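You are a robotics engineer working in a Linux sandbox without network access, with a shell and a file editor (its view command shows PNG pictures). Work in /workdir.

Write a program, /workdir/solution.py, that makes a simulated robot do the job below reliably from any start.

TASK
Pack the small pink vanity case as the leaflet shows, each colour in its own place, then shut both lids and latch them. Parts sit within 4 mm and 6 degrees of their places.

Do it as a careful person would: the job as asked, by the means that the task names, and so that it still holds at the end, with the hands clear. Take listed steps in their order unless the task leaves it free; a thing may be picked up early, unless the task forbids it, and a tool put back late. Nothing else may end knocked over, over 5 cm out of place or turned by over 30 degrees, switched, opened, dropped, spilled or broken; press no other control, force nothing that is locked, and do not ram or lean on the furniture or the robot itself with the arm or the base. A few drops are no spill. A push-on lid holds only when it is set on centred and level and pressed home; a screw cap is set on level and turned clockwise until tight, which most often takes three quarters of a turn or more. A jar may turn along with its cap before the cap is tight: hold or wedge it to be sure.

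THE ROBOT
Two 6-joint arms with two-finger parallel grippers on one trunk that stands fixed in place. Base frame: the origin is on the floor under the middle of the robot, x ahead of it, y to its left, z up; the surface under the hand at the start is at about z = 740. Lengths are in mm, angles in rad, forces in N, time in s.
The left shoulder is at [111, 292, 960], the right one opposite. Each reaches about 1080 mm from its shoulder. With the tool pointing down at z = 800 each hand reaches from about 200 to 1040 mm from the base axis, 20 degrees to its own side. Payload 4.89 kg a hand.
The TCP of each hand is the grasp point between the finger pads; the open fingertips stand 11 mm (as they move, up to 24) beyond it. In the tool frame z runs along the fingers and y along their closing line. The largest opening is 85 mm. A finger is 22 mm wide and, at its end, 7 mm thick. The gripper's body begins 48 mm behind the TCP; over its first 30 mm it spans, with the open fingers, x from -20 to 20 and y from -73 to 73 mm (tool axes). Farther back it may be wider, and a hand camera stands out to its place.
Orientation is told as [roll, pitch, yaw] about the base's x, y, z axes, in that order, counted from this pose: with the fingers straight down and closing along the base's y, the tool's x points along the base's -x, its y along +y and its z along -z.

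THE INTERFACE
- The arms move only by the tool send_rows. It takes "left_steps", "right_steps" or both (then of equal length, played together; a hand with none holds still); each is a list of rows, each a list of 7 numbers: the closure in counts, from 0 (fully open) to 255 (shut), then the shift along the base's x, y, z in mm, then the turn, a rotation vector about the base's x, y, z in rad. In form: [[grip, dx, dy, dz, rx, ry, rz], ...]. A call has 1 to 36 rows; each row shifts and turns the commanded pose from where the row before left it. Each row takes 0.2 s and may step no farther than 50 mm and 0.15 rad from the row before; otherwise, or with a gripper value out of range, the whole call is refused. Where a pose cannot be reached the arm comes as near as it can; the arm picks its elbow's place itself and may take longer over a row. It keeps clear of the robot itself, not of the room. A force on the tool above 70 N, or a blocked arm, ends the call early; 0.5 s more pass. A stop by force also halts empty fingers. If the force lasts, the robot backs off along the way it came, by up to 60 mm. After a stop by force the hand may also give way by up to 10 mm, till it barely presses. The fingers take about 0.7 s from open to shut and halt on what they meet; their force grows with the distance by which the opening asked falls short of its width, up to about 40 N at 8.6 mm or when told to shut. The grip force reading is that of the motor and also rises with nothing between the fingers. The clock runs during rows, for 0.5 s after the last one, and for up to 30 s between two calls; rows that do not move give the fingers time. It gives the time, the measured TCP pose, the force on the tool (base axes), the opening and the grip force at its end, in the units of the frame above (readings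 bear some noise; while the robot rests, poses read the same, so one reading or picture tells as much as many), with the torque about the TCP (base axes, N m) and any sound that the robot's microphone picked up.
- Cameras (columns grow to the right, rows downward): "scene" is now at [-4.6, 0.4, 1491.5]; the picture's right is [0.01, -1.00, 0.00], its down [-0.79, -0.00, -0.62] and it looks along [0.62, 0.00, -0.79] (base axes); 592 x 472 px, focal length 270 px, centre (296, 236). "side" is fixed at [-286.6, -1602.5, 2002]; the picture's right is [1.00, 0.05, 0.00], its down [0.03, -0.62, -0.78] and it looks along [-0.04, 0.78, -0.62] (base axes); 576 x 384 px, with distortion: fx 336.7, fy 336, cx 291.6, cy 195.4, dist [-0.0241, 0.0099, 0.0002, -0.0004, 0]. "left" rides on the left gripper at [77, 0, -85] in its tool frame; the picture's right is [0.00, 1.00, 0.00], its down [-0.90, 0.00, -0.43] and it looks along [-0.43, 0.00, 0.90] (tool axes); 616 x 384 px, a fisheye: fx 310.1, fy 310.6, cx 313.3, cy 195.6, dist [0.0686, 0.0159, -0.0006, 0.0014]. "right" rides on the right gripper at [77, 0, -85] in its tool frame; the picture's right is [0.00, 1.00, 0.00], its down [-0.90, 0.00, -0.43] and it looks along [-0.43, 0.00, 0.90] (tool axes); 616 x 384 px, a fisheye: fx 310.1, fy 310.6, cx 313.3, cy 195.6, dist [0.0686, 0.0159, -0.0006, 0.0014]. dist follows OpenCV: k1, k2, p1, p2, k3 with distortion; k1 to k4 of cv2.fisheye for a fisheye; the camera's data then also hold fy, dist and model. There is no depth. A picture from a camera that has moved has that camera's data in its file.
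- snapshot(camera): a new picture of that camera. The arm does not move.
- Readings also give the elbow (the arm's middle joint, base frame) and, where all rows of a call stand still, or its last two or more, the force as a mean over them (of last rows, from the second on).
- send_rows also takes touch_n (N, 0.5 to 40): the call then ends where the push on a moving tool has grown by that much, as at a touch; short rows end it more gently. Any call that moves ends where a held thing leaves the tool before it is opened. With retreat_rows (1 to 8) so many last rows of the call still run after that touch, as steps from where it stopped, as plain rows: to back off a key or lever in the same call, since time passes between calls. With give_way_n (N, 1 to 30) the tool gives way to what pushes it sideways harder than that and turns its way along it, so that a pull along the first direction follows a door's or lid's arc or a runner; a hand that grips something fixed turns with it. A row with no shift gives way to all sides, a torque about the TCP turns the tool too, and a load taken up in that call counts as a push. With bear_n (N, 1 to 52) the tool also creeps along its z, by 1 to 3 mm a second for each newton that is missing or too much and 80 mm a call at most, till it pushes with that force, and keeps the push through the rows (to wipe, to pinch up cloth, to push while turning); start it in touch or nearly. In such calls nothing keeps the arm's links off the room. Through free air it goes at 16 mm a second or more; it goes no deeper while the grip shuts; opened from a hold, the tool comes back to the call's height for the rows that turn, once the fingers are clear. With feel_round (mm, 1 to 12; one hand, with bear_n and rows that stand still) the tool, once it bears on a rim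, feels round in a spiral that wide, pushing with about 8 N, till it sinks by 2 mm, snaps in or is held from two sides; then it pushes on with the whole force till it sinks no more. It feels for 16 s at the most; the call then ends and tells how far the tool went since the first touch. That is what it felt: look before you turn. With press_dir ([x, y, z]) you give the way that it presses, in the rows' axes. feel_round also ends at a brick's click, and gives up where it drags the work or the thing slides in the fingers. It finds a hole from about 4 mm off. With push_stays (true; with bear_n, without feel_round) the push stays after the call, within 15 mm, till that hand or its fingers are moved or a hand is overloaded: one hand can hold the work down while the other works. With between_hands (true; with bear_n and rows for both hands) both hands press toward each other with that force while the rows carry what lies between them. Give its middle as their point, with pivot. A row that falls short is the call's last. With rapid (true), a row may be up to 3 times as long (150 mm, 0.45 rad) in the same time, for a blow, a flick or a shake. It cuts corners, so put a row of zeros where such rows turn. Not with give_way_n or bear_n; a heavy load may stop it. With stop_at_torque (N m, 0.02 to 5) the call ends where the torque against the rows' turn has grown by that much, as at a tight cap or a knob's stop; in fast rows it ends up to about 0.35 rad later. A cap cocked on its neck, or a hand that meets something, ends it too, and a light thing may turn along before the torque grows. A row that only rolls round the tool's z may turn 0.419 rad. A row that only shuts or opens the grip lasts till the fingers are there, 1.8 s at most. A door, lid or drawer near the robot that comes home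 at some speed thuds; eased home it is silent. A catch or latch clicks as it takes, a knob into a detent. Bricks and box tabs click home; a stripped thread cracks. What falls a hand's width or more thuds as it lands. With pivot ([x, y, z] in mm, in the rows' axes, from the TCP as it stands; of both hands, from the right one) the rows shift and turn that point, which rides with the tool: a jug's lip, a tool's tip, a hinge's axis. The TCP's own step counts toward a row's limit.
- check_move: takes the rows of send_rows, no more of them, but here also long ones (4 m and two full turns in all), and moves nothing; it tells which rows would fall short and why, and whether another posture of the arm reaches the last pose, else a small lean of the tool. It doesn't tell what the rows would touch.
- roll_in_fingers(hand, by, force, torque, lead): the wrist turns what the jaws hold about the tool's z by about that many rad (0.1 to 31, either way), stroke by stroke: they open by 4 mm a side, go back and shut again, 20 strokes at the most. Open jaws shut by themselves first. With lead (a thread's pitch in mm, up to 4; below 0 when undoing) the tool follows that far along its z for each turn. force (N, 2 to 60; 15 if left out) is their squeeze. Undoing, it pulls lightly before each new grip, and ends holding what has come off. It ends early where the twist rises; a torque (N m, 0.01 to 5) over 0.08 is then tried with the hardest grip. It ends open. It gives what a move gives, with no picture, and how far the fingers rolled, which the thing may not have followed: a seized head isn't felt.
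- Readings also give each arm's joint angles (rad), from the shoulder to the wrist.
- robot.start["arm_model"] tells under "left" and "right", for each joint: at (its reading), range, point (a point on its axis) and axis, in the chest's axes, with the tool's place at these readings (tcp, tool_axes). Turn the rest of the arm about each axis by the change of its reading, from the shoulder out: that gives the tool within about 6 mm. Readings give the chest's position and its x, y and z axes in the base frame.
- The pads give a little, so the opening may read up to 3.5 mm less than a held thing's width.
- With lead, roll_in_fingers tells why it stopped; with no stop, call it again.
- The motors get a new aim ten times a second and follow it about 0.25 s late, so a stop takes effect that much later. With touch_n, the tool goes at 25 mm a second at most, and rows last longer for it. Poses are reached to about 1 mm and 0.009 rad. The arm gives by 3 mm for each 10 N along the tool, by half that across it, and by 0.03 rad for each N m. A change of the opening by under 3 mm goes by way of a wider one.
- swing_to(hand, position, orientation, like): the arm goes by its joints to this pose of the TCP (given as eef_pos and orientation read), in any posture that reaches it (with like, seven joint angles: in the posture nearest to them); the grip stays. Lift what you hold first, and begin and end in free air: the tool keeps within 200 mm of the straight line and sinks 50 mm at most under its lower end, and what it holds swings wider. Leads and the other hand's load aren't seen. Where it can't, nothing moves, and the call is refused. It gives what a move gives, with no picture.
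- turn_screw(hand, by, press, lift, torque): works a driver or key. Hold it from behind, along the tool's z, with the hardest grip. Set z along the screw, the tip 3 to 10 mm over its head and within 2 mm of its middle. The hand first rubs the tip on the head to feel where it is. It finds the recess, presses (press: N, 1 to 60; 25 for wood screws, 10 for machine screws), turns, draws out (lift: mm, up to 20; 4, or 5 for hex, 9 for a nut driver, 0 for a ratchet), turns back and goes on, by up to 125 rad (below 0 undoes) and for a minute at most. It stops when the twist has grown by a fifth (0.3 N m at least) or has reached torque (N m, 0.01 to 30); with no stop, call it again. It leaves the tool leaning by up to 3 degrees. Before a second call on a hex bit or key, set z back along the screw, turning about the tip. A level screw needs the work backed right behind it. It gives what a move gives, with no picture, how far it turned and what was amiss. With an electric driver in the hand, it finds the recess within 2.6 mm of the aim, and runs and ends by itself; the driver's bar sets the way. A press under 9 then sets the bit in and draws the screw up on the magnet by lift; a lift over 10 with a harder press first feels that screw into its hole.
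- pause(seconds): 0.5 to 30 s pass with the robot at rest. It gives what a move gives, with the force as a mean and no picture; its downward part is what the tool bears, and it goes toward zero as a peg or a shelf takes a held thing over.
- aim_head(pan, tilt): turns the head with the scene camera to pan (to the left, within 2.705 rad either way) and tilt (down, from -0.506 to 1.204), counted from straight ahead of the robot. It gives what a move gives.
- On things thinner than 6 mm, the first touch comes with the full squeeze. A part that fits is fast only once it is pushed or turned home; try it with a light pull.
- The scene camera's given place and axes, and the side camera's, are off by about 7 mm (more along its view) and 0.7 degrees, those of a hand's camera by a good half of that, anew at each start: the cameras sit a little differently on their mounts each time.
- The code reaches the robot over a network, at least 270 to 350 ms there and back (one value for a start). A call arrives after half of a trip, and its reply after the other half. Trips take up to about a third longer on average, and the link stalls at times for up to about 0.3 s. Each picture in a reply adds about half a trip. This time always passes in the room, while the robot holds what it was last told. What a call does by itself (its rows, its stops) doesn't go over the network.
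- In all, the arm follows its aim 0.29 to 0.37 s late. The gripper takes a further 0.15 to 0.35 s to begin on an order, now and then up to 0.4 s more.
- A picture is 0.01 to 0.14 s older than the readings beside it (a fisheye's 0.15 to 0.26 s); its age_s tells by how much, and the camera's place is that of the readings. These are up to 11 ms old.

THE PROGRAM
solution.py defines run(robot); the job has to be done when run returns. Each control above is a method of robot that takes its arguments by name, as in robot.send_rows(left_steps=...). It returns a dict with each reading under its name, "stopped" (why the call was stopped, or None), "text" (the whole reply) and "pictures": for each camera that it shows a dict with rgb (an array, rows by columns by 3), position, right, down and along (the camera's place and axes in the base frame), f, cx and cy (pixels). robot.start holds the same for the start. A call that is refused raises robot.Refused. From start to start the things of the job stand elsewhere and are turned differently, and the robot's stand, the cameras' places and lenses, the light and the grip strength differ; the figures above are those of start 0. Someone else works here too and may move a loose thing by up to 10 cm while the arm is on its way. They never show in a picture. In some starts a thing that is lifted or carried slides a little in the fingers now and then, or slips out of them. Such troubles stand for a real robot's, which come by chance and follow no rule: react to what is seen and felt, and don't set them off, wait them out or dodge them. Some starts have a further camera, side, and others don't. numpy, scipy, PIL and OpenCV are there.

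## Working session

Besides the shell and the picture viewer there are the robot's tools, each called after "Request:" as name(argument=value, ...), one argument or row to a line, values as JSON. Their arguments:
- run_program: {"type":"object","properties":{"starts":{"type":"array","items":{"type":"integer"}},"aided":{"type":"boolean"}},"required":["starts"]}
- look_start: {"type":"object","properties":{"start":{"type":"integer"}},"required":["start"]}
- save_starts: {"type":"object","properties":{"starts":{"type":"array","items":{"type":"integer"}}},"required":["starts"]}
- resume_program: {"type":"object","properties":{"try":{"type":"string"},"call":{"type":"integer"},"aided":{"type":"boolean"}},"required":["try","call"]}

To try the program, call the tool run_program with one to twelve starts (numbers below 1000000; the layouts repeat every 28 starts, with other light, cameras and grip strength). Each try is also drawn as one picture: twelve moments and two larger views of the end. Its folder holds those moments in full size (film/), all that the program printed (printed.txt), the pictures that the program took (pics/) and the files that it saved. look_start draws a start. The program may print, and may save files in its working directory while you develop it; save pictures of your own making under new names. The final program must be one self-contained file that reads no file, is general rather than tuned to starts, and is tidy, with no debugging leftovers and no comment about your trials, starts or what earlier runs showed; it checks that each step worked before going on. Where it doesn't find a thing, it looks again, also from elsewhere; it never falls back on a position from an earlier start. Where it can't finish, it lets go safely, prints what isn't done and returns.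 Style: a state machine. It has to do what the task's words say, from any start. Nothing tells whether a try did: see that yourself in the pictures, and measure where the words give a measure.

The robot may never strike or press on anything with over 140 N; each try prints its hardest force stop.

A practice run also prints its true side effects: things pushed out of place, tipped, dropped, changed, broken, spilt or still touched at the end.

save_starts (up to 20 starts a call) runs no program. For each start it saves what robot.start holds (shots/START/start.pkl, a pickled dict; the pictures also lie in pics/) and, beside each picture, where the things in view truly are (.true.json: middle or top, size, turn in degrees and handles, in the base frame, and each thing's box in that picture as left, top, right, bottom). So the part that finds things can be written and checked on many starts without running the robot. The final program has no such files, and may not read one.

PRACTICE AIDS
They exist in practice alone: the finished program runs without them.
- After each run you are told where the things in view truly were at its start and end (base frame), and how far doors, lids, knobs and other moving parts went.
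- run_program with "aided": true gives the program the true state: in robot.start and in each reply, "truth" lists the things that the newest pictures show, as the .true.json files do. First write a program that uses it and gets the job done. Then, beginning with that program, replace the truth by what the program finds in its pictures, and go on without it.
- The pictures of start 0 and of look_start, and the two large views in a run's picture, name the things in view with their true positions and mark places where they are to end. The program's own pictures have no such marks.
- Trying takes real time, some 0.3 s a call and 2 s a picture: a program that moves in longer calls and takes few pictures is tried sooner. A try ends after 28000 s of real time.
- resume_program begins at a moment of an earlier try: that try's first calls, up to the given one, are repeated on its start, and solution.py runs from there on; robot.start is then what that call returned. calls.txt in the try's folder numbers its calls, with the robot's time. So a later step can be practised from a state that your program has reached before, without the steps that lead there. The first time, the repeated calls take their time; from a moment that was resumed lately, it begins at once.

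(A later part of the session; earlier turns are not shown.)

```bash
cd /workdir && ls && wc -l src/* && cat src/f_job.py
```

```text
__pycache__
cal.pkl
cal0.pkl
cam.py
fit1.py
lay.py
ld.py
lg.py
lib1.py
m006.pkl
mk.sh
mont.py
o1.txt
o2.txt
old
pics
probe_tail.py
pv.py
rd.py
replay.py
runs
shots
sm.py
solution.py
src
st.py
start0
summ.py
t1.py
t2.py
t2b.py
t3.py
t4.py
t5.py
t6.py
t7.py
t8.py
t9.py
tc.py
tc2.py
th.py
tk.py
tl.py
tmp.py
tv.py
v
  148 src/a_base.py
  118 src/b_calib.py
  367 src/c_things.py
  261 src/d_plan.py
  157 src/e_hand.py
  442 src/f_job.py
   62 src/survey_head.py
   66 src/tap.py
 1621 total
# Camera poses (x, y, z, slant, yaw) for the left hand. The right hand takes their mirror images.
CASE_VIEWS = [(70, 100, 1050, 0.44, -1.9), (-70, 100, 1050, 0.44, -1.2), (-50, 0, 1080, 0.25, 0)]
FOAM_VIEWS = CASE_VIEWS + [(-15, 0, 975, 0.15, 0), (0, -30, 1080, 0.2, QUARTER)]
TABLE_VIEWS = {
    "left": [(-20, 200, 1110, 0.35, QUARTER), (-220, 60, 1090, 0.3, 0.6), (-220, 340, 1090, 0.4, 0),
             (50, 330, 1110, 0.35, 0), (130, 480, 1100, 0.3, -0.7), (-60, 500, 1090, 0.4, -QUARTER)],
    "right": [(50, 420, 1090, 0.3, -QUARTER), (30, 460, 1080, 0.4, -0.9), (-170, 350, 1100, 0.4, 0)]}
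OTHER_VIEWS = [(40, 230, 1060, 0.4, 2.2), (-150, 200, 1050, 0.45, 0.3), (-40, 420, 1040, 0.5, 0.8),
               (150, 400, 1040, 0.4, -0.2), (100, 520, 1040, 0.5, -2.0)]
WATCH_VIEW = (-150, 400, 1090, 1.05, -1.2)
AREAS = {"left": ((-290, 420), (-130, 680)), "right": ((-290, 300), (-600, -110))}
INSIDE = ((-116, 120), (-88, 92))
TRAVEL_FLOOR = 830.0
ENTRY = {"divider": 70.0, "tube": 20.0, "tray": 20.0, "box": 26.0}
OFFSETS = np.r_[np.zeros((2, 3)), 1.3 * circle(6), 2.8 * circle(8)]
ASKEW = 0.3
LAYER = {"divider": 0, "tube": 0, "tray": 1, "box": 2}
LIDS = {"left lid": 1, "right lid": -1}
LATCHES = {"back latch": 75, "front latch": -75}
LATCHED = 915.0


def lid_pusher(side, angle, height=34.0):
    """The tool's frame with its shut fingertips on the lid's outer face, near the free edge."""
    lid = lid_frame(side, angle)
    tool = tool_at((0, 0, 0), -np.clip(angle - 1.3, 0, 1), -side * QUARTER)
    height += 11 * abs(lid.axes[:, 2] @ tool.axes[:, 0])
    return tool.shifted(lid.out((0, -84 * side, height)) - fingertip(0) * tool.axes[:, 2])


class Packer:
    """The state machine. Each state is a method that returns the next state, or None at the end."""

    def __init__(self, robot):
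        self.robot = robot
        self.left, self.right = Hand(robot, "left"), Hand(robot, "right")
        self.hand = self.left
        self.things = packing_list()
        self.fixed = [*SHELL, PADDING, *OPEN_LIDS]
        self.to_close = [*LIDS, *LATCHES]
        self.thing = self.grasp = self.held = self.goal = self.target = self.doubted = None
        self.inspected = False
        self.tries = collections.Counter()

    def run(self):
        state = self.find_case
        while state:
            dev("==", state.__name__, self.thing.name if self.thing else "")
            try:
                state = state()
            except self.robot.Refused as refusal:
                print("The robot refused a move:", refusal)
                state = self.give_up if self.may_try("give up", 1) else None
        undone = [thing.name for thing in self.things if not thing.packed] + self.to_close
        print("Not done: " + ", ".join(undone) if undone else "The case is packed, shut and latched.")

    # ---- what the states share

    def may_try(self, what, most):
        self.tries[what] += 1
        return self.tries[what] <= most

    def due(self):
        """What is left to pack in the leaflet's present step."""
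        waiting = [thing for thing in self.things if not thing.packed]
        return [thing for thing in waiting if thing.step == waiting[0].step]

    def loose(self):
        """What the working hand has still to pack."""
        return [thing for thing in self.things if not thing.packed and self.hand_for(thing) is self.hand]

    def hand_for(self, thing):
        return self.right if thing.kind in ("divider", "tray") else self.left

    def solids(self, *without):
        return self.fixed + [solid for thing in self.things if thing.frame and thing not in without
                             for solid in thing.solids()]

    def blockers(self, *without):
        return [solid for solid in self.solids(*without) if isinstance(solid, Block)]

    def travel(self, goal):
        carried = [self.thing] if self.held else []
        return self.hand.travel(goal, Room(self.solids(*carried), TRAVEL_FLOOR))

    def aim_camera(self, view):
        x, y, z, slant, yaw = view
        self.hand.grip(85, wait=False)
        self.travel(camera_at(x, y * self.hand.outward, z, slant, yaw * self.hand.outward))

    def look_from(self, poses, lenient):
        views = []
        for pose in poses:
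            self.aim_camera(pose)
            views.append(self.hand.look(lenient))
        return views

    def watcher(self):
        return self.left if self.hand is self.right else self.right

    def work_with(self, hand):
        """Sends the other hand aside, to where its camera watches the case."""
        if hand is not self.hand:
            self.aim_camera(WATCH_VIEW)
            self.hand = hand

    def survey(self, poses):
        """Looks over the working hand's side of the table, and finds again what is not where it was."""
        views, blockers = self.look_from(poses, lenient=False), [BODY, *OPEN_LIDS]
        loose = [thing for thing in self.loose() if not (thing.frame and BODY.distance(thing.frame.origin) < 5)]
        for thing in loose:
            if thing.frame and thing.match(views, thing.frame, blockers)[0][0] < 0.7 * thing.score:
                thing.frame = None
        for thing in sorted(loose, key=lambda thing: (thing.telling[1] in ("gold", "white"), thing.kind == "tube")):
            if not thing.frame:
                thing.score, frame = locate(thing, views, AREAS[self.hand.side], blockers, [BODY] + self.solids())
                thing.frame = frame if thing.score > 0.2 else None
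                dev("found", thing, self.hand, frame, thing.score)

    def holding(self):
        return self.hand.holds(self.thing.width)

    def hold(self, held):
        """Notes the thing's frame in the tool's, or with None that the fingers are empty."""
        self.held = held
        self.hand.load = held.out(self.thing.surface) if held else np.zeros((0, 3))

    # ---- getting to know the scene

    def find_case(self):
        for hand in (self.left, self.right):
            hand.move(hand.aim.shifted(40 * Z), tool_at((520, 560 * hand.outward, 1100)))
        for head in (None, (0.0, 0.9), (0.25, 0.8), (-0.3, 0.8), (0.0, 1.1)):
            if head:
                self.robot.aim_head(pan=head[0], tilt=head[1])
            view = View(self.robot.snapshot(camera="scene")["pictures"]["scene"])
            case = find_case(view)
            foot = case and find_leaflet(view, case)
            if foot:
                self.fixed += leaflet_solids(foot)
                for hand in (self.left, self.right):
                    hand.set_case(case)
                return self.calibrate
        print("The case and its leaflet were not found.")
        return None

    def calibrate(self):
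        hand, views = self.hand, []
        for x, y, z, slant, yaw in FOAM_VIEWS:
            self.aim_camera((x, y, z, slant, yaw + 0.15 * self.tries[hand]))
            views.append(View(hand.picture()))
        fit = calibrate(views, hand.case)
        if not fit:
            return self.calibrate if self.may_try(hand, 2) else self.give_up
        hand.set_case(fit[0])
        hand.mount, hand.gain = fit[1], foam_gain(views, fit[0])
        self.survey(TABLE_VIEWS[hand.side])
        if not all(thing.frame for thing in self.loose()):
            self.survey(OTHER_VIEWS)
        if hand is self.right:
            return self.choose
        self.work_with(self.right)
        return self.calibrate

    # ---- packing

    def choose(self):
        """Picks the easiest thing of the present step."""
        due = self.due()
        if not self.inspected and (not due or due[0].kind == "tray"):
            return self.inspect
        if not due:
            return self.shut_lid
        self.work_with(self.hand_for(due[0]))
        self.thing = min(due, key=lambda thing: bool(thing.frame))
        if not self.thing.frame:
            return self.search
        plans = [(plan_pick(self.hand, thing, self.solids(thing)), thing) for thing in due]
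        if not any(grasp for grasp, _ in plans):
            return self.make_room
        self.grasp, self.thing = min((plan for plan in plans if plan[0]), key=lambda plan: plan[0].cost)
        return self.approach

    def search(self):
        """Looks for a missing thing on the table, then in the case, then on the table from elsewhere."""
        thing = self.thing
        if not self.may_try((thing, "search"), 6):
            return self.give_up
        thing.frame = None
        self.survey(TABLE_VIEWS[self.hand.side])
        if thing.score < 0.4:
            floor = LEDGE + 2 if thing.kind == "box" else FOAM
            taken = [solid for other in self.things if other.packed and other.kind != "tray" for solid in other.solids()]
            score, frame = locate(thing, self.look_from(CASE_VIEWS, True), INSIDE, self.blockers(thing), taken, floor)
            dev("found inside", thing, self.hand, frame, score)
            if score > 0.45:
                thing.score, thing.frame = score, frame
        if not thing.frame:
            self.survey(OTHER_VIEWS)
        return self.choose if thing.frame or self.may_try((thing, "missing"), 1) else self.give_up

    def make_room(self):
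        """Where the fingers can't get at a thing, sets its neighbour aside or shoves the thing into the open."""
        hand, thing = self.hand, self.thing
        if not self.may_try((thing.step, "room"), 8):
            return self.give_up
        gaps = {other: Room(other.solids(), 0).clearance(thing.frame.out(thing.surface), 90)
                for other in self.loose() if other.frame and other is not thing}
        near = sorted((other for other in gaps if gaps[other] < 90), key=gaps.get)
        if near and plan_pick(hand, thing, self.solids(thing, *near)):
            for other in sorted(near, key=lambda other: not plan_pick(hand, thing, self.solids(thing, other))):
                self.grasp = plan_pick(hand, other, self.solids(other), UPRIGHT)
                if self.grasp:
                    self.thing = other
                    return self.approach
        low = thing.kind != "divider" and thing.frame.out(thing.surface)[:, 2].max() < MAT + 45
        shove = low and plan_shove(hand, thing, self.solids(thing))
        if not shove:
            return self.search
        first, last = shove
        above, back = hover(first)
        hand.grip(wait=False)
        self.travel(above)
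        if hand.can_go(back, first, last):
            if not hand.move(back, first, step=5, touch=5):
                hand.move(last, step=5, touch=15)
            hand.move(*hover(hand.aim.shifted(-5 * unit(last.origin - first.origin)))[::-1], step=15)
        return self.search

    def approach(self):
        """Goes over the thing, makes sure that it is still there, and brings the fingers down round it."""
        hand, thing, tool = self.hand, self.thing, self.grasp.tool
        if not self.may_try(thing, 10):
            return self.give_up
        above, back = hover(tool)
        hand.grip(self.grasp.opening, wait=False)
        if self.travel(above) or not hand.can_go(back, tool):
            return self.choose
        view = hand.look()
        score, frame = settle(thing, [view], [thing.frame], self.blockers(thing), 0)
        dev("hover", thing, hand, frame, score, frame.origin - thing.frame.origin)
        dev("others", [(o.name[:6], *np.round(np.r_[o.match([view], o.frame, self.blockers(o))] / [o.score, 1], 2).tolist()) for o in self.loose() if o.frame and o is not thing])
        found_there_again = self.doubted and self.doubted.is_near(thing.frame, 3, math.pi)
        if not (found_there_again or score > 0.3 and thing.stands_at(frame)):
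            self.doubted = thing.frame
            return self.search
        self.doubted = None
        if hand.move(back, tool, step=5, touch=5):
            if not hand.tool.is_near(tool, 5, 0.05):
                hand.move(back, above, step=15)
                return self.search
            hand.move(hand.aim.shifted(1.5 * Z), step=3)
        return self.lift

    def lift(self):
        hand, thing, tool = self.hand, self.thing, self.grasp.tool
        hand.grip()
        dev("grip", hand.opening, hand.tool.origin - tool.origin)
        if not self.holding():
            hand.grip(self.grasp.opening)
            hand.move(*hover(tool)[::-1], step=15)
            return self.search
        self.hold(between_pads(tool.inverse() @ thing.frame, hand.tool.inverse() @ thing.frame))
        self.tries["seat"] = self.tries["measure"] = 0
        away = tool.shifted(3 * Z + self.grasp.away)
        up = hand.lifted(away, TRAVEL_FLOOR + 12)
        if hand.move(tool.shifted(3 * Z), away, up, step=20):
            hand.move(away.shifted(Z * max(0, hand.aim.origin[2] - away.origin[2])), up, step=20)
        return self.carry if self.holding() else self.recover

    def carry(self):
        """Brings the thing over its place, or a spare place, or if neither can be reached over where it was."""
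        hand, thing = self.hand, self.thing
        room = Room(self.solids(thing), TABLE)
        self.target, self.goal = thing.frame, thing.frame @ self.held.inverse()
        straight_in = thing in self.due() and self.tries["seat"] < (len(OFFSETS) if thing.kind == "tube" else 8)
        for stage in (IN_CASE, UPRIGHT, ON_ITS_SIDE)[not straight_in:]:
            plan = plan_set_down(hand, thing, self.held, room, stage, goals_for(hand, thing, room, stage))
            if plan:
                self.goal = plan[1]
                self.target = thing.place if stage == IN_CASE else self.goal @ self.held
                break
        stopped = self.travel(self.on_show(hand.lifted(self.goal, RIM + 22)))
        if not self.holding():
            return self.recover
        if stopped or not hand.can_go(self.goal):
            return self.carry if self.may_try((thing, "carry"), 6) else self.give_up
        return self.measure

    def on_show(self, tool):
        """That frame, turned so that the watching camera doesn't see the pads edge-on."""
        middle = (tool @ self.held).origin
        x, y, _ = self.watcher().tool.out(CAMERA.origin) - middle
        off = wrap(math.atan2(y, x) - math.atan2(tool.axes[1, 1], tool.axes[0, 1]), math.pi)
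        turned = tool.spun(middle, off - np.clip(off, -0.7, 0.7))
        return turned if self.target is self.thing.place and self.thing.kind != "tray" and self.hand.reaches(turned) else tool

    def measure(self):
        """Sees with both hands' cameras how the thing sits in the fingers."""
        hand, thing, tool = self.hand, self.thing, self.hand.tool
        views = [hand.look(), self.watcher().look()]
        held = fit_hold(thing, views, tool, self.held, self.blockers(thing) + hand.fingers())
        dev("nominal", thing, hand, tool @ self.held)
        dev("held", thing, hand, tool @ held, held.origin - self.held.origin, rotation_between(self.held, held)[1] * 1000, hand.opening)
        slid = not held.is_near(self.held, 6, 0.03)
        self.hold(held)
        if slid and self.may_try("measure", 4):
            return self.carry
        self.goal = min(tool_frames(thing, self.target, held) or [self.goal],
                        key=lambda goal: np.linalg.norm(goal.axes - self.goal.axes))
        return self.seat

    def seat(self):
        """Lowers the thing till it touches. Where that is too high up, the next try is a little to one side."""
        hand, thing, count = self.hand, self.thing, self.tries["seat"]
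        in_case = self.target is thing.place
        goal = self.goal.shifted(OFFSETS[count % len(OFFSETS)])
        entry = goal.shifted(Z * (ENTRY[thing.kind] if in_case else 24))
        path = [goal.shifted(Z * (hand.aim.origin - goal.origin)[2]), entry]
        if in_case and thing.kind == "divider":
            # It goes askew through the case's rim, which is hardly wider than it is long.
            path = [tool.spun(self.target.origin, ASKEW) for tool in path]
        foot = self.held.out(-thing.half[2] * Z)
        stopped = hand.move(*path, step=15) or path[-1] is not entry and hand.move(entry, step=4)
        if not stopped:
            hand.trim(entry, foot)
            hand.ease_off()
            hand.move(hand.aim.shifted(goal.origin - entry.origin - 6 * Z), step=2.5,
                      touch=4 if thing.kind in ("divider", "tray") and count < 3 else 6)
        dev("seat", OFFSETS[count % len(OFFSETS)], hand.tool.out(foot) - goal.out(foot))
        if not self.holding():
            return self.recover
        if (hand.tool.out(foot) - goal.out(foot))[2] < (7 if in_case else 14):
            return self.release
        hand.move(hand.aim.shifted(Z * max(5, (entry.origin - hand.aim.origin)[2])), step=10)
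        if not self.may_try("seat", len(OFFSETS) + 3):
            return self.give_up
        return self.seat if in_case and thing.kind == "tube" and count % 7 and count + 1 < len(OFFSETS) else self.carry

    def release(self):
        hand, thing = self.hand, self.thing
        thing.frame, thing.packed, self.inspected = self.target, self.target is thing.place, False
        self.hold(None)
        hand.grip(thing.width + thing.slack)
        hand.move(hand.aim.shifted(30 * Z), step=8)
        hand.move(hand.lifted(hand.aim.shifted(30 * Z), RIM + 50))
        return self.check if thing.packed else self.choose

    def check(self):
        """One look at the thing just packed; in doubt, a closer inspection."""
        thing = self.thing
        self.hand.grip(70)
        return self.choose if self.sits_well(thing, [self.hand.look()]) else self.inspect

    def sits_well(self, thing, views):
        """Whether the pictures show the thing in its place. Notes how well and where they show it."""
        frame = thing.refine(views, thing.place, self.blockers(thing), (10, 10, 0.02, 1e-3, 1e-3, 0.2), reaches=(6, 4, 3, 2))
        thing.score = thing.match(views, frame, self.blockers(thing))[0][0]
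        off = thing.place.into(frame.origin)
        dev("sits", thing, self.hand, frame, thing.score, off, len(views))
        return thing.score > 0.3 and (frame.is_near(thing.place, 3.0, 0.07) if thing.kind == "box" else thing.stands_at(frame))

    def inspect(self):
        """Looks from several sides at all that is packed and not covered. What is amiss is packed anew."""
        self.work_with(self.left)
        views = self.look_from(CASE_VIEWS, lenient=True)
        packed = [thing for thing in self.things if thing.packed]
        for thing in packed:
            if LAYER[thing.kind] == LAYER[packed[-1].kind] and not self.sits_well(thing, views):
                thing.score, frame = settle(thing, views, [thing.place], self.blockers(thing), 14)
                dev("AMISS", thing, self.hand, frame, thing.score)
                thing.frame, thing.packed = frame if thing.score > 0.4 else None, False
        self.inspected = True
        return self.choose

    def recover(self):
        """After the thing has left the fingers."""
        dev("DROPPED", self.thing.name, self.hand.tool.origin)
        self.hold(None)
        self.hand.move(self.hand.lifted(self.hand.aim, TRAVEL_FLOOR + 12), step=15)
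        self.inspected = False
        return self.search

    # ---- closing the case

    def shut_lid(self):
        """Pushes the lid over along its arc, eases it home, and feels that it lies level."""
        name = self.to_close[0]
        side = LIDS[name]
        self.work_with(self.left if side > 0 else self.right)
        hand, start = self.hand, lid_pusher(side, OPEN, 46)
        hand.grip(wait=False)
        self.travel(start.shifted((0, 45 * side, 10)))
        if not hand.move(start, *(lid_pusher(side, angle) for angle in span(OPEN - 0.15, 0.3, 0.1)), step=8):
            if not hand.move(*(lid_pusher(side, angle) for angle in (0.2, 0.1, 0.05)), step=1.5, touch=8):
                hand.move(lid_pusher(side, 0, 30), step=0.6, touch=5)
        dev("lid", hand.tool.origin)
        shut = abs(hand.tool.origin[2] - lid_pusher(side, 0).origin[2]) < 2.5
        hand.move(hand.aim.shifted(Z * max(20, 1000 - hand.aim.origin[2])))
        if not shut:
            return self.shut_lid if self.may_try(name, 2) else self.give_up
        self.to_close.remove(name)
        return self.shut_lid if self.to_close[0] in LIDS else self.latch

    def latch(self):
        """Tips the latch over onto the other lid and presses it till it clicks and lies flat."""
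        hand, name = self.hand, self.to_close[0]
        start, over, down, home = (tool_at((LATCHES[name], y, LATCHED + rise), 0, QUARTER)
                                   for y, rise in ((-80, 24), (-10, 24), (14, 7), (14, -7)))
        hand.move(start.shifted(60 * Z), start.shifted(15 * Z))
        hand.move(start, over, down, step=5)
        heard = hand.reply["text"]
        touched = hand.move(home, step=1, touch=10 + 6 * self.tries[name])
        clicked = "heard: click" in heard + hand.reply["text"]
        flat = touched and abs(hand.tool.origin[2] - LATCHED) < 2.5
        dev("latch", hand.tool.origin, clicked)
        hand.move(hand.aim.shifted(85 * Z))
        if not (flat and (clicked or self.tries[name])):
            return self.latch if self.may_try(name, 3) else self.give_up
        self.to_close.remove(name)
        return self.latch if self.to_close else self.clear_away

    # ---- ending

    def give_up(self):
        """Sets down what the hand holds, gently, where it was taken from."""
        hand = self.hand
        if self.held and self.holding():
            goal = self.thing.frame @ self.held.inverse()
            self.travel(hand.lifted(goal, TRAVEL_FLOOR + 12))
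            hand.move(goal.shifted(-6 * Z), step=4, touch=6)
            hand.grip(self.thing.width + self.thing.slack)
        self.hold(None)
        hand.move(hand.lifted(hand.aim, TRAVEL_FLOOR + 12), step=15)
        return self.clear_away

    def clear_away(self):
        self.aim_camera(WATCH_VIEW)


def run(robot):
    Packer(robot).run()
```

```bash
cd /workdir && cat src/a_base.py src/b_calib.py src/e_hand.py src/tap.py
```

```text
import collections
import functools
import math

import cv2
import numpy as np
from scipy.spatial.transform import Rotation

X, Y, Z = np.eye(3)
QUARTER = math.pi / 2

TABLE, MAT, FLOOR, FOAM, LEDGE, RIM = 740.0, 746.0, 751.0, 764.5, 830.0, 843.0
LEAFLET_LEAN = math.radians(28)
SLOTS = (40.0, -40.0)
HOLES = ([(81.0, y, 12.0) for y in (63, 21, -21, -63)] + [(0.0, y, 15.5) for y in (56, 0, -56)]
         + [(-81.0, y, 19.0) for y in (40, -40)])


def turn(vector):
    return Rotation.from_rotvec(vector).as_matrix()


def unit(v):
    return v / (np.linalg.norm(v, axis=-1, keepdims=True) + 1e-12)


def wrap(angle, period=2 * math.pi):
    return (angle + period / 2) % period - period / 2


def grid(*ranges):
    return np.stack(np.meshgrid(*ranges, indexing="ij"), -1).reshape(-1, len(ranges)).astype(float)


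def span(low, high, step):
    return np.linspace(low, high, max(1, round(abs(high - low) / step)) + 1)


def circle(count):
    angles = np.arange(count) * 2 * math.pi / count
    return np.c_[np.cos(angles), np.sin(angles), np.zeros(count)]


def spread(points, spots):
    """The points, turned and shifted to each row (x, y, yaw) of spots."""
    c, s = np.cos(spots[:, 2:]), np.sin(spots[:, 2:])
    x, y, z = np.asarray(points, float).T
    return np.stack([spots[:, :1] + c * x - s * y, spots[:, 1:2] + s * x + c * y, z + 0 * c], -1)


def solve(misses, x, expected, doubt, noise, rounds=4):
    """Robust least squares: small misses(x), with x near what is expected. Also gives x's uncertainty."""
    x = np.array(x, float)
    for _ in range(rounds):
        r = misses(x)
        slope = np.stack([(misses(x + step) - r) / 1e-4 for step in 1e-4 * np.eye(len(x))], 1)
        change = np.zeros(len(x))
        for _ in range(6):
            weighted = slope.T / (noise ** 2 + (r + slope @ change) ** 2 / 4)
            normal = weighted @ slope + np.diag(1 / doubt ** 2)
            change = -np.linalg.solve(normal, weighted @ r + (x - expected) / doubt ** 2)
        x += change
    return x, np.sqrt(np.diag(np.linalg.inv(normal)))


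class Frame:
    """A place and a turn."""

    def __init__(self, origin=(0, 0, 0), axes=np.eye(3)):
        self.origin, self.axes = np.array(origin, float), np.array(axes, float)

    @staticmethod
    def level(x, y, z=0.0, yaw=0.0):
        return Frame((x, y, z), turn(yaw * Z))

    @property
    def yaw(self):
        return math.atan2(self.axes[1, 0], self.axes[0, 0])

    def out(self, points):
        return np.asarray(points, float) @ self.axes.T + self.origin

    def into(self, points):
        return (np.asarray(points, float) - self.origin) @ self.axes

    def inverse(self):
        return Frame(-self.origin @ self.axes, self.axes.T)

    def shifted(self, shift):
        return Frame(self.origin + shift, self.axes)

    def spun(self, point, angle):
        """Turned about the upright line through that point."""
        return Frame(point, turn(angle * Z)) @ self.shifted(-point)

    def nudged(self, change):
        return Frame(self.origin + change[:3], turn(change[3:]) @ self.axes)

    def is_near(self, other, distance, angle):
        return (np.linalg.norm(self.origin - other.origin) < distance
                and np.trace(self.axes.T @ other.axes) > 1 + 2 * math.cos(angle))

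    def __matmul__(self, other):
        return Frame(self.out(other.origin), self.axes @ other.axes)


def rotation_between(a, b):
    return Rotation.from_matrix(b.axes @ a.axes.T).as_rotvec()


def pixels(image, uv):
    """The image's values at uv, NaN outside it."""
    count = uv.size // 2
    padded = np.zeros((count // 64 + 1, 64, 2), np.float32)
    padded.reshape(-1, 2)[:count] = uv.reshape(-1, 2)
    values = cv2.remap(image, padded, None, cv2.INTER_LINEAR, borderValue=(math.nan,) * 4)
    return values.reshape(-1, *image.shape[2:])[:count].reshape(uv.shape[:-1] + image.shape[2:])


class View:
    """A picture with its camera."""

    def __init__(self, picture):
        u, _, vt = np.linalg.svd(np.array([picture["right"], picture["down"], picture["along"]], float).T)
        self.given = self.camera = Frame(picture["position"], u @ vt)
        self.focal = np.array([picture["f"], picture.get("fy", picture["f"])])
        self.centre = np.array([picture["cx"], picture["cy"]])
        self.fisheye = picture["dist"] if picture.get("model") == "fisheye" else None
        self.rgb = np.asarray(picture["rgb"], np.float32)
        self.grey = self.rgb.mean(2)

    def correct(self, mount, world=Frame()):
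        self.camera = world.inverse() @ self.given @ Frame().nudged(mount)
        return self

    def project(self, points):
        q = self.camera.into(points)
        if self.fisheye is None:
            return q[..., :2] / q[..., 2:] * self.focal + self.centre
        r = np.hypot(q[..., 0], q[..., 1]) + 1e-9
        t = np.arctan2(r, q[..., 2])
        t2, k = t * t, self.fisheye
        bent = t * (1 + t2 * (k[0] + t2 * (k[1] + t2 * (k[2] + t2 * k[3]))))
        return q[..., :2] * (bent / r)[..., None] * self.focal + self.centre

    def sample(self, image, points):
        return pixels(image, self.project(points))


def find_case(view):
    """The case's rough frame from the head camera: a bright rim round a dark inside, between dark lids."""
    xs, ys = span(-100, 100, 20), span(-70, 70, 20)
    dark = np.r_[grid(xs[3:], ys, [RIM]), grid(xs, (-130, 130), [RIM + 33])]
    bright = np.r_[grid((-122, 122), ys, [RIM]), grid(xs, (-95, 95), [RIM])]
    front = grid([-125], ys[1:-1], (785, 800, 815))
    shade = np.clip(cv2.GaussianBlur(view.grey, (0, 0), 0.7) / np.percentile(view.grey, 85), 0, 0.8)
    pink = np.clip((view.rgb[..., 0] - view.rgb[..., 1]) / (view.grey + 20), 0, 0.25)

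    def score(spots):
        lit, unlit, face = (view.sample(image, spread(points, spots)).mean(1)
                            for image, points in ((shade, bright), (shade, dark), (pink, front)))
        return np.nan_to_num(lit - 1.5 * unlit + 2 * face, nan=-9)

    spots = grid(span(300, 800, 8), span(-350, 300, 8), [0])
    spots = spots[score(spots).argmax()] + grid(span(-15, 15, 3), span(-15, 15, 3), span(-0.3, 0.3, 0.03))
    scores = score(spots)
    x, y, yaw = spots[scores.argmax()]
    dev("case", x, y, yaw, scores.max())
    return Frame.level(x, y, 0, yaw) if scores.max() > 0.3 else None


def find_leaflet(view, case):
    """The middle of the foot of the leaflet behind the case, from its heading and its rows of drawings."""
    def face(across, up):
        return grid([0], across, up) @ turn(LEAFLET_LEAN * Y).T + TABLE * Z

    columns = np.add.outer((-150, -50, 50, 150), (-12, 0, 12)).ravel()
    ink = np.r_[face(columns, (125, 145, 210, 230)), face(span(-150, 180, 15), [286])]
    paper = np.r_[face((-200, -100, 0, 100, 200), (115, 135, 155, 205, 225, 245)), face(columns, [100])]
    shade = np.clip(view.grey / (cv2.dilate(view.grey, np.ones((15, 15))) + 1), 0.6, 1)

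    def score(spots):
        light, dark = (view.sample(shade, case.out(spread(points, spots))).mean(1) for points in (paper, ink))
        return np.nan_to_num(light - dark)

    spots = grid(span(130, 400, 12), span(-250, 250, 12), span(-0.3, 0.3, 0.1))
    spots = spots[score(spots).argmax()] + grid(span(-15, 15, 3), span(-12, 12, 3), span(-0.1, 0.1, 0.02))
    scores = score(spots)
    x, y, yaw = spots[scores.argmax()]
    dev("leaflet", x, y, yaw, scores.max())
    return Frame.level(x, y, TABLE, yaw) if scores.max() > 0.12 else None


def foam_marks():
    """Points on the rims of the foam's holes and along its slots, their normals, and which are slots."""
    ring = circle(24)
    slots = grid(SLOTS, span(-70, 70, 5), [FOAM])
    points = np.concatenate([(x, y, FOAM) + r * ring for x, y, r in HOLES] + [slots])
    normals = np.concatenate([ring] * len(HOLES) + [np.tile(X, (len(slots), 1))])
    return points, normals, np.arange(len(points)) >= len(points) - len(slots)


def peaks(response, offsets):
    """For each row, the offset of its highest inner value, and that value (0 at the row's ends)."""
    response = np.nan_to_num(response, nan=-1e3)
    rows, best = np.arange(len(response)), response.argmax(1)
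    inner = np.clip(best, 1, len(offsets) - 2)
    a, b, c = (response[rows, inner + k] for k in (-1, 0, 1))
    part = np.clip(0.5 * (a - c) / (a - 2 * b + c - 1e-9), -1, 1)
    return offsets[inner] + part * (offsets[1] - offsets[0]), np.where((best == inner) & (a + c > -500), b, 0)


def foam_offset(view, case):
    """The shift and turn that lay the foam's marks onto this one picture."""
    points, normals, slot = foam_marks()
    grey = cv2.GaussianBlur(np.log(view.grey + 8), (0, 0), 0.8)

    def best(spots):
        outer, inner = (view.sample(grey, case.out(spread(points + normals * d, spots)))
                        for d in (2.2, -1.5 * ~slot[:, None]))
        return spots[np.nan_to_num(np.clip(outer - inner, -0.15, 0.2)).sum(1).argmax()]

    spot = best(grid(span(-45, 45, 2.5), span(-45, 45, 2.5), [0]))
    for reach in (0.1, 0.025):
        spot = best(spot + grid(span(-3, 3, 1), span(-3, 3, 1), np.linspace(-reach, reach, 9)))
    return case @ Frame.level(spot[0], spot[1], 0, spot[2])


def foam_edges(view, case, reach):
    """Where the picture shows the foam's marks: their numbers, pixels and normals in the picture."""
    points, normals, slot = foam_marks()
    offsets = span(-reach, reach, 0.25)
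    grey = cv2.GaussianBlur(np.log(view.grey + 8), (0, 0), 0.6)

    def profile(shift):
        return view.sample(grey, case.out(points[:, None] + normals[:, None] * (offsets + shift)[:, None]))

    step, groove = profile(0.7) - profile(-0.7), (profile(2.4) + profile(-2.4)) / 2 - profile(0)
    found, strength = peaks(np.where(slot[:, None], groove, step), offsets)
    points = points + normals * found[:, None]
    uv = view.project(case.out(points))
    along = unit(view.project(case.out(points + np.cross(normals, Z))) - uv)
    seen = np.flatnonzero(strength > 0.04)
    return seen, uv[seen], along[seen, ::-1] * (1, -1)


def calibrate(views, case):
    """Fits the case's frame and the camera's mount to one hand's pictures of the foam."""
    points = foam_marks()[0]
    x = expected = np.r_[case.origin, case.yaw, np.zeros(6)]
    doubt = np.array([50, 50, 0.05, 1, 1.5, 1.5, 1.5, 2e-3, 2e-3, 7e-4])

    def misses(x):
        marks = Frame.level(*x[:4]).out(points)
        return [((view.correct(x[4:]).project(marks[seen]) - uv) * normal).sum(1)
                for view, (seen, uv, normal) in zip(views, edges)]

    for reach in (3.5, 2.5, 1.75):
        case = Frame.level(*x[:4])
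        edges = [foam_edges(view.correct(x[4:]), case if reach < 3 else foam_offset(view, case), reach)
                 for view in views]
        x, sd = solve(lambda x: np.concatenate(misses(x)), x, expected, doubt, 0.3, 2)
    agreeing = [int((abs(miss) < 0.8).sum()) for miss in misses(x)]
    dev("calib", x[:3], x[3] * 1000, x[4:] * [1, 1, 1, 1e3, 1e3, 1e3], agreeing, sd[3] * 1e3)
    return (Frame.level(x[0], x[1], 0, x[3]), x[4:]) if min(agreeing) > 120 else None

CAMERA_TILT = math.atan2(0.4318, 0.902)
CAMERA = Frame((77, 0, -85), turn(-CAMERA_TILT * Y) @ turn(QUARTER * Z))


def camera_at(x, y, z, slant, yaw):
    """The tool's frame that puts its camera there, looking toward yaw at this slant from straight down."""
    tool = tool_at((x, y, z), CAMERA_TILT - slant, yaw)
    return tool.shifted(-tool.axes @ CAMERA.origin)


class Hand:
    """One arm with its gripper and camera. The frames that it takes and gives are in the case's frame."""

    def __init__(self, robot, side):
        self.robot, self.side, self.outward = robot, side, 1 if side == "left" else -1
        self.case, self.mount, self.gain = Frame(), np.zeros(6), None
        self.reply, self.closure, self.load = robot.start, 0, np.zeros((0, 3))
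        self.aim, self.barred = self.tool, []

    @property
    def tool(self):
        angles = Rotation.from_euler("xyz", self.reply[self.side + "_orientation"])
        return self.case.inverse() @ Frame(self.reply[self.side + "_eef_pos"], angles.as_matrix() @ DOWN)

    @property
    def opening(self):
        return self.reply[self.side + "_opening"]

    def set_case(self, case):
        self.aim, self.case = case.inverse() @ self.case @ self.aim, case

    def wrist(self, tool):
        """The arm's heading, and the wrist's three joints from the hand back, in the base frame."""
        tool = self.case @ tool
        middle = tool.out(-242 * Z)
        x, y = middle[:2] - (60, 420 * self.outward)
        heading = math.atan2(y, x) + self.outward * math.asin(134 / max(math.hypot(x, y), 135))
        left = np.array([-math.sin(heading), math.cos(heading), 0])
        behind = middle - 100 * unit(np.cross(tool.axes[:, 2], left))
        return heading, np.array([middle, behind, behind + 134 * self.outward * left])

    def twist(self, tool):
        """How far the last joint is from the middle of its range."""
        return wrap(Frame(axes=(self.case @ tool).axes @ DOWN).yaw - self.wrist(tool)[0])

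    def stretch(self, tool):
        return np.linalg.norm(self.wrist(tool)[1][2] - (60, 420 * self.outward, 960))

    def reaches(self, tool):
        return (165 < self.stretch(tool) < 805 and abs(self.twist(tool)) < 2.85
                and not any(tool.is_near(other, 30, 0.2) for other in self.barred))

    def elbow_room(self, tool, room):
        return room.clearance(self.case.into(self.wrist(tool)[1]), 70 + ROOMY) - 70

    def awkwardness(self, tool):
        return 0.5 * abs(self.twist(tool)) + max(0, 230 - self.stretch(tool)) / 5

    def track(self, path, step, ease=((), ()), begin=None):
        """Frames in the base frame along the path from the present aim, about a step apart."""
        def pose(tool):
            roll, pitch, _ = Rotation.from_matrix((self.case @ tool).axes @ DOWN).as_euler("xyz")
            return [*self.case.out(tool.origin), roll, pitch, self.wrist(tool)[0] + self.twist(tool)]

        poses = np.array([pose(tool) for tool in (begin or self.aim, *path)])
        legs = np.linalg.norm(np.diff(poses, axis=0).reshape(-1, 2, 3), axis=2) / (step, min(step / 100, 0.125))
        marks = np.cumsum([0, *legs.max(1) + 1e-6])
        parts = [*ease[0], *[1] * max(0, math.ceil(marks[-1] - sum(ease[0] + ease[1]))), *ease[1]]
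        along = np.cumsum([0, *parts]) / sum(parts) * marks[-1]
        return [Frame(p[:3], Rotation.from_euler("xyz", p[3:]).as_matrix() @ DOWN)
                for p in np.stack([np.interp(along, marks, column) for column in poses.T], 1)]

    def steps(self, frames):
        """The rows that lead from each of these frames to the next."""
        return [[self.closure, *(b.origin - a.origin).tolist(), *rotation_between(a, b).tolist()]
                for a, b in zip(frames, frames[1:])]

    def send(self, rows, **options):
        """Plays the rows. Gives why they were stopped, or None."""
        for first in range(0, len(rows), 36):
            self.reply = self.robot.send_rows(**{self.side + "_steps": rows[first:first + 36]}, **options)
            if self.reply["stopped"]:
                self.aim = self.tool
                break
        return self.reply["stopped"]

    def move(self, *path, step=45.0, touch=None):
        """Goes along the path by so many mm a row, till a touch of so many N. Gives why it was stopped, or None."""
        rows = self.steps(self.track(path, step, ((0.5,), (0.6, 0.3, 0.1)) if step > 5 else ((), ())))
        self.aim = path[-1]
        stopped = self.send(rows, **({"touch_n": touch} if touch else {}))
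        dev("MISS" if np.linalg.norm(self.tool.origin - self.aim.origin) > 8 else None, self.tool.origin - self.aim.origin)
        return stopped

    def can_go(self, *path):
        """Whether the hand is where it was sent and can follow this path. If not, the path's end is barred."""
        rows = {self.side + "_steps": self.steps(self.track(path, 20))}
        if self.tool.is_near(self.aim, 6, 0.04) and "fall short" not in self.robot.check_move(**rows)["text"]:
            return True
        dev("BARRED", path[-1].origin, self.stretch(path[-1]), self.tool.origin - self.aim.origin)
        self.barred.append(path[-1])
        return False

    def lifted(self, tool, height):
        """That frame, raised till neither the gripper nor its load is below this height."""
        return tool.shifted(Z * max(0, height - tool.out(np.r_[gripper(40), self.load])[:, 2].min()))

    def travel(self, goal, room):
        """Goes to the goal over whatever lies between, as low as is safe."""
        points = np.r_[gripper(85)[::3], self.load]

        def clearance(tool):
            return min(room.clearance(tool.out(points), 25), self.elbow_room(tool, room) + 25 - ROOMY)

        start = self.lifted(self.aim, room.floor + 8)
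        needed = min(clearance(start), clearance(goal), 22) - 3
        for height in (0, 920, 960, 1000, 1040, 1080, 1120):
            path = [tool.shifted(Z * max(0, height - tool.origin[2])) for tool in (start, goal)] + [goal]
            if all(clearance(self.case.inverse() @ tool) >= needed for tool in self.track(path, 20, begin=start)):
                break
        return self.move(*path)

    def trim(self, goal, point):
        """Corrects the aim till this point of the tool's frame stands where goal has it."""
        for _ in range(2):
            miss = goal.out(point) - self.tool.out(point)
            if np.linalg.norm(miss[:2]) < 0.6 or self.move(self.aim.shifted(0.7 * miss), step=0.6):
                break

    def ease_off(self):
        """Steps aside from whatever pushes the tool sideways."""
        for _ in range(3):
            push = self.reply[self.side + "_ft_force"] @ self.case.axes * (1, 1, 0)
            if np.linalg.norm(push) < 2.5 or self.move(self.aim.shifted(0.15 * push + 0.3 * unit(push)), step=0.6):
                break
            dev("eased", push)

    def holds(self, width):
        """Whether the fingers squeeze something of that width."""
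        if self.reply[self.side + "_finger_force"] < 10:
            self.grip()
        return max(1.0, width - 4.5) < self.opening < width + 3

    def grip(self, opening=0.0, wait=True):
        self.closure = int(np.clip(round(3 * (85 - opening)), 0, 255))
        return wait and self.send([[self.closure] + [0.0] * 6])

    def picture(self):
        return self.robot.snapshot(camera=self.side)["pictures"][self.side]

    def fingers(self):
        return [solid.moved(self.tool) for solid in finger_solids(self.opening)]

    def look(self, lenient=True):
        return ColourView(self.picture(), self.mount, self.case, self.gain, self.fingers(), lenient)




# ---- development logging (not part of the final program) ----
import pickle as _pk, time as _tm, traceback as _tb
_LOG = None
_TN={'green box':'wispy','lemon box':'hoop','lilac box':'brow','white box':'cotton'}
def _err(t,hand,f):
    if f is None: return 'NONE'
    o='at %s'%np.array2string(f.origin,precision=1,suppress_small=True)
    key=_TN.get(t.name) or [w for w in('lip','nail','tint','tray','divider') if w in t.name][0]
    c=[x for x in _LOG.truth or [] if key in x['name']]
    if not c: return o
    C=np.round(hand.case.origin/50-[.66,.1,0])*50+[33,5,0]
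    tr=min(c,key=lambda x:np.linalg.norm(x['centre']-C-f.origin))
    tilt=np.degrees(np.arccos(np.clip(f.axes[2,2],-1,1)))
    dy=0 if t.kind=='tube' else wrap(np.degrees(f.yaw)-tr['yaw']-(90 if t.kind=='box' else 0),180)
    return o+' ERR %s tilt %.1f/%d dyaw %.1f'%(np.array2string(f.origin+C-tr['centre'],precision=1,suppress_small=True),tilt,tr['tilt'],dy)
_F=lambda f: None if f is None else (f.origin,f.axes)
_G=lambda f: None if f is None else Frame(*f)
def _state(p):
    ix=lambda t: None if t is None else p.things.index(t)
    return dict(things=[(_F(t.frame),t.packed,t.score) for t in p.things],hands=[(_F(h.case),h.mount,h.gain,h.closure,_F(h.aim),{k:v for k,v in h.reply.items() if k not in('pictures','truth')}) for h in(p.left,p.right)],
        hand=p.hand.side,foot=_F(p.fixed[-1].frame),to_close=list(p.to_close),thing=ix(p.thing),held=_F(p.held),goal=_F(p.goal),target='place' if p.thing and p.target is p.thing.place else _F(p.target),inspected=p.inspected,
        grasp=p.grasp and (p.grasp.cost,_F(p.grasp.tool),p.grasp.opening,p.grasp.away))
def _restore(p,s):
    for t,(f,k,sc) in zip(p.things,s['things']): t.frame,t.packed,t.score=_G(f),k,sc
    for h,(c,m,g,cl,aim,r) in zip((p.left,p.right),s['hands']): h.case,h.mount,h.gain,h.closure,h.aim,h.reply=_G(c),m,g,cl,_G(aim),r
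    p.hand=getattr(p,s['hand']); p.fixed+=leaflet_solids(_G(s['foot'])); p.to_close=list(s['to_close']); p.thing=None if s['thing'] is None else p.things[s['thing']]
    p.goal=_G(s['goal']); p.target=p.thing.place if isinstance(s['target'],str) else _G(s['target']); p.inspected=s['inspected']
    if p.thing: p.hold(_G(s['held']))
    if s['grasp']: g=s['grasp']; p.grasp=Grasp(g[0],_G(g[1]),g[2],g[3])
def dev(*a):
    if not _LOG or a[0] is None: return
    if a[0]=='==':
        import sys; _pk.dump((_LOG.n,a[1],_state(sys._getframe(1).f_locals['self'])),_LOG.st); _LOG.st.flush()
    if len(a)>3 and isinstance(a[1],Thing): a=(a[0],a[1].name,_err(*a[1:4]))+a[4:]
    _LOG.note(' '.join(np.array2string(x, precision=2 if abs(x).max()<5 else 1, suppress_small=True, max_line_width=200) if isinstance(x, np.ndarray) else ('%.2f' % x if isinstance(x, (float,np.floating)) else str(x)) for x in a))
class _Tap:
    def __init__(s, robot):
        s.r = robot; s.start = robot.start; s.Refused = robot.Refused; s.f = open('log.pkl', 'wb'); s.txt = open('dev.txt', 'w'); s.st = open('states.pkl','wb'); s.n = 0; s.lastpic = -5; s.t = 0; s.truth = robot.start.get('truth'); s.cpu = _tm.process_time()
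        s.put('start', {}, robot.start)
    def note(s, t):
        s.txt.write('[%d %.0f] %s\n' % (s.n, s.t, t)); s.txt.flush()
    def put(s, name, k, r):
        r2 = dict(r); r2['pictures'] = {c: dict(p, rgb=cv2.imencode('.png', p['rgb'])[1]) for c, p in (r.get('pictures') or {}).items()}
        _pk.dump((s.n, name, k, r2), s.f); s.f.flush(); s.t = r.get('t', s.t)
        if r.get('truth') and r['pictures']:
            s.truth = r['truth'] + (s.truth if s.lastpic == s.n - 1 else []); s.lastpic = s.n
    def __getattr__(s, name):
        def call(**k):
            c = _tm.process_time() - s.cpu
            if c > 2: s.note('cpu %.1f' % c)
            r = getattr(s.r, name)(**k); s.n += 1; s.put(name, k, r)
            if r.get('stopped'): s.note('STOP ' + str(r['stopped'])[:110])
            for l in r.get('text', '').split('\n'):
                if l.startswith('heard'): s.note(l)
            s.cpu = _tm.process_time()
            return r
        return call
_run = run
def run(robot):
    global _LOG
    _LOG = _Tap(robot)
    try: _run(_LOG)
    except Exception:
        dev(_tb.format_exc()); raise
```

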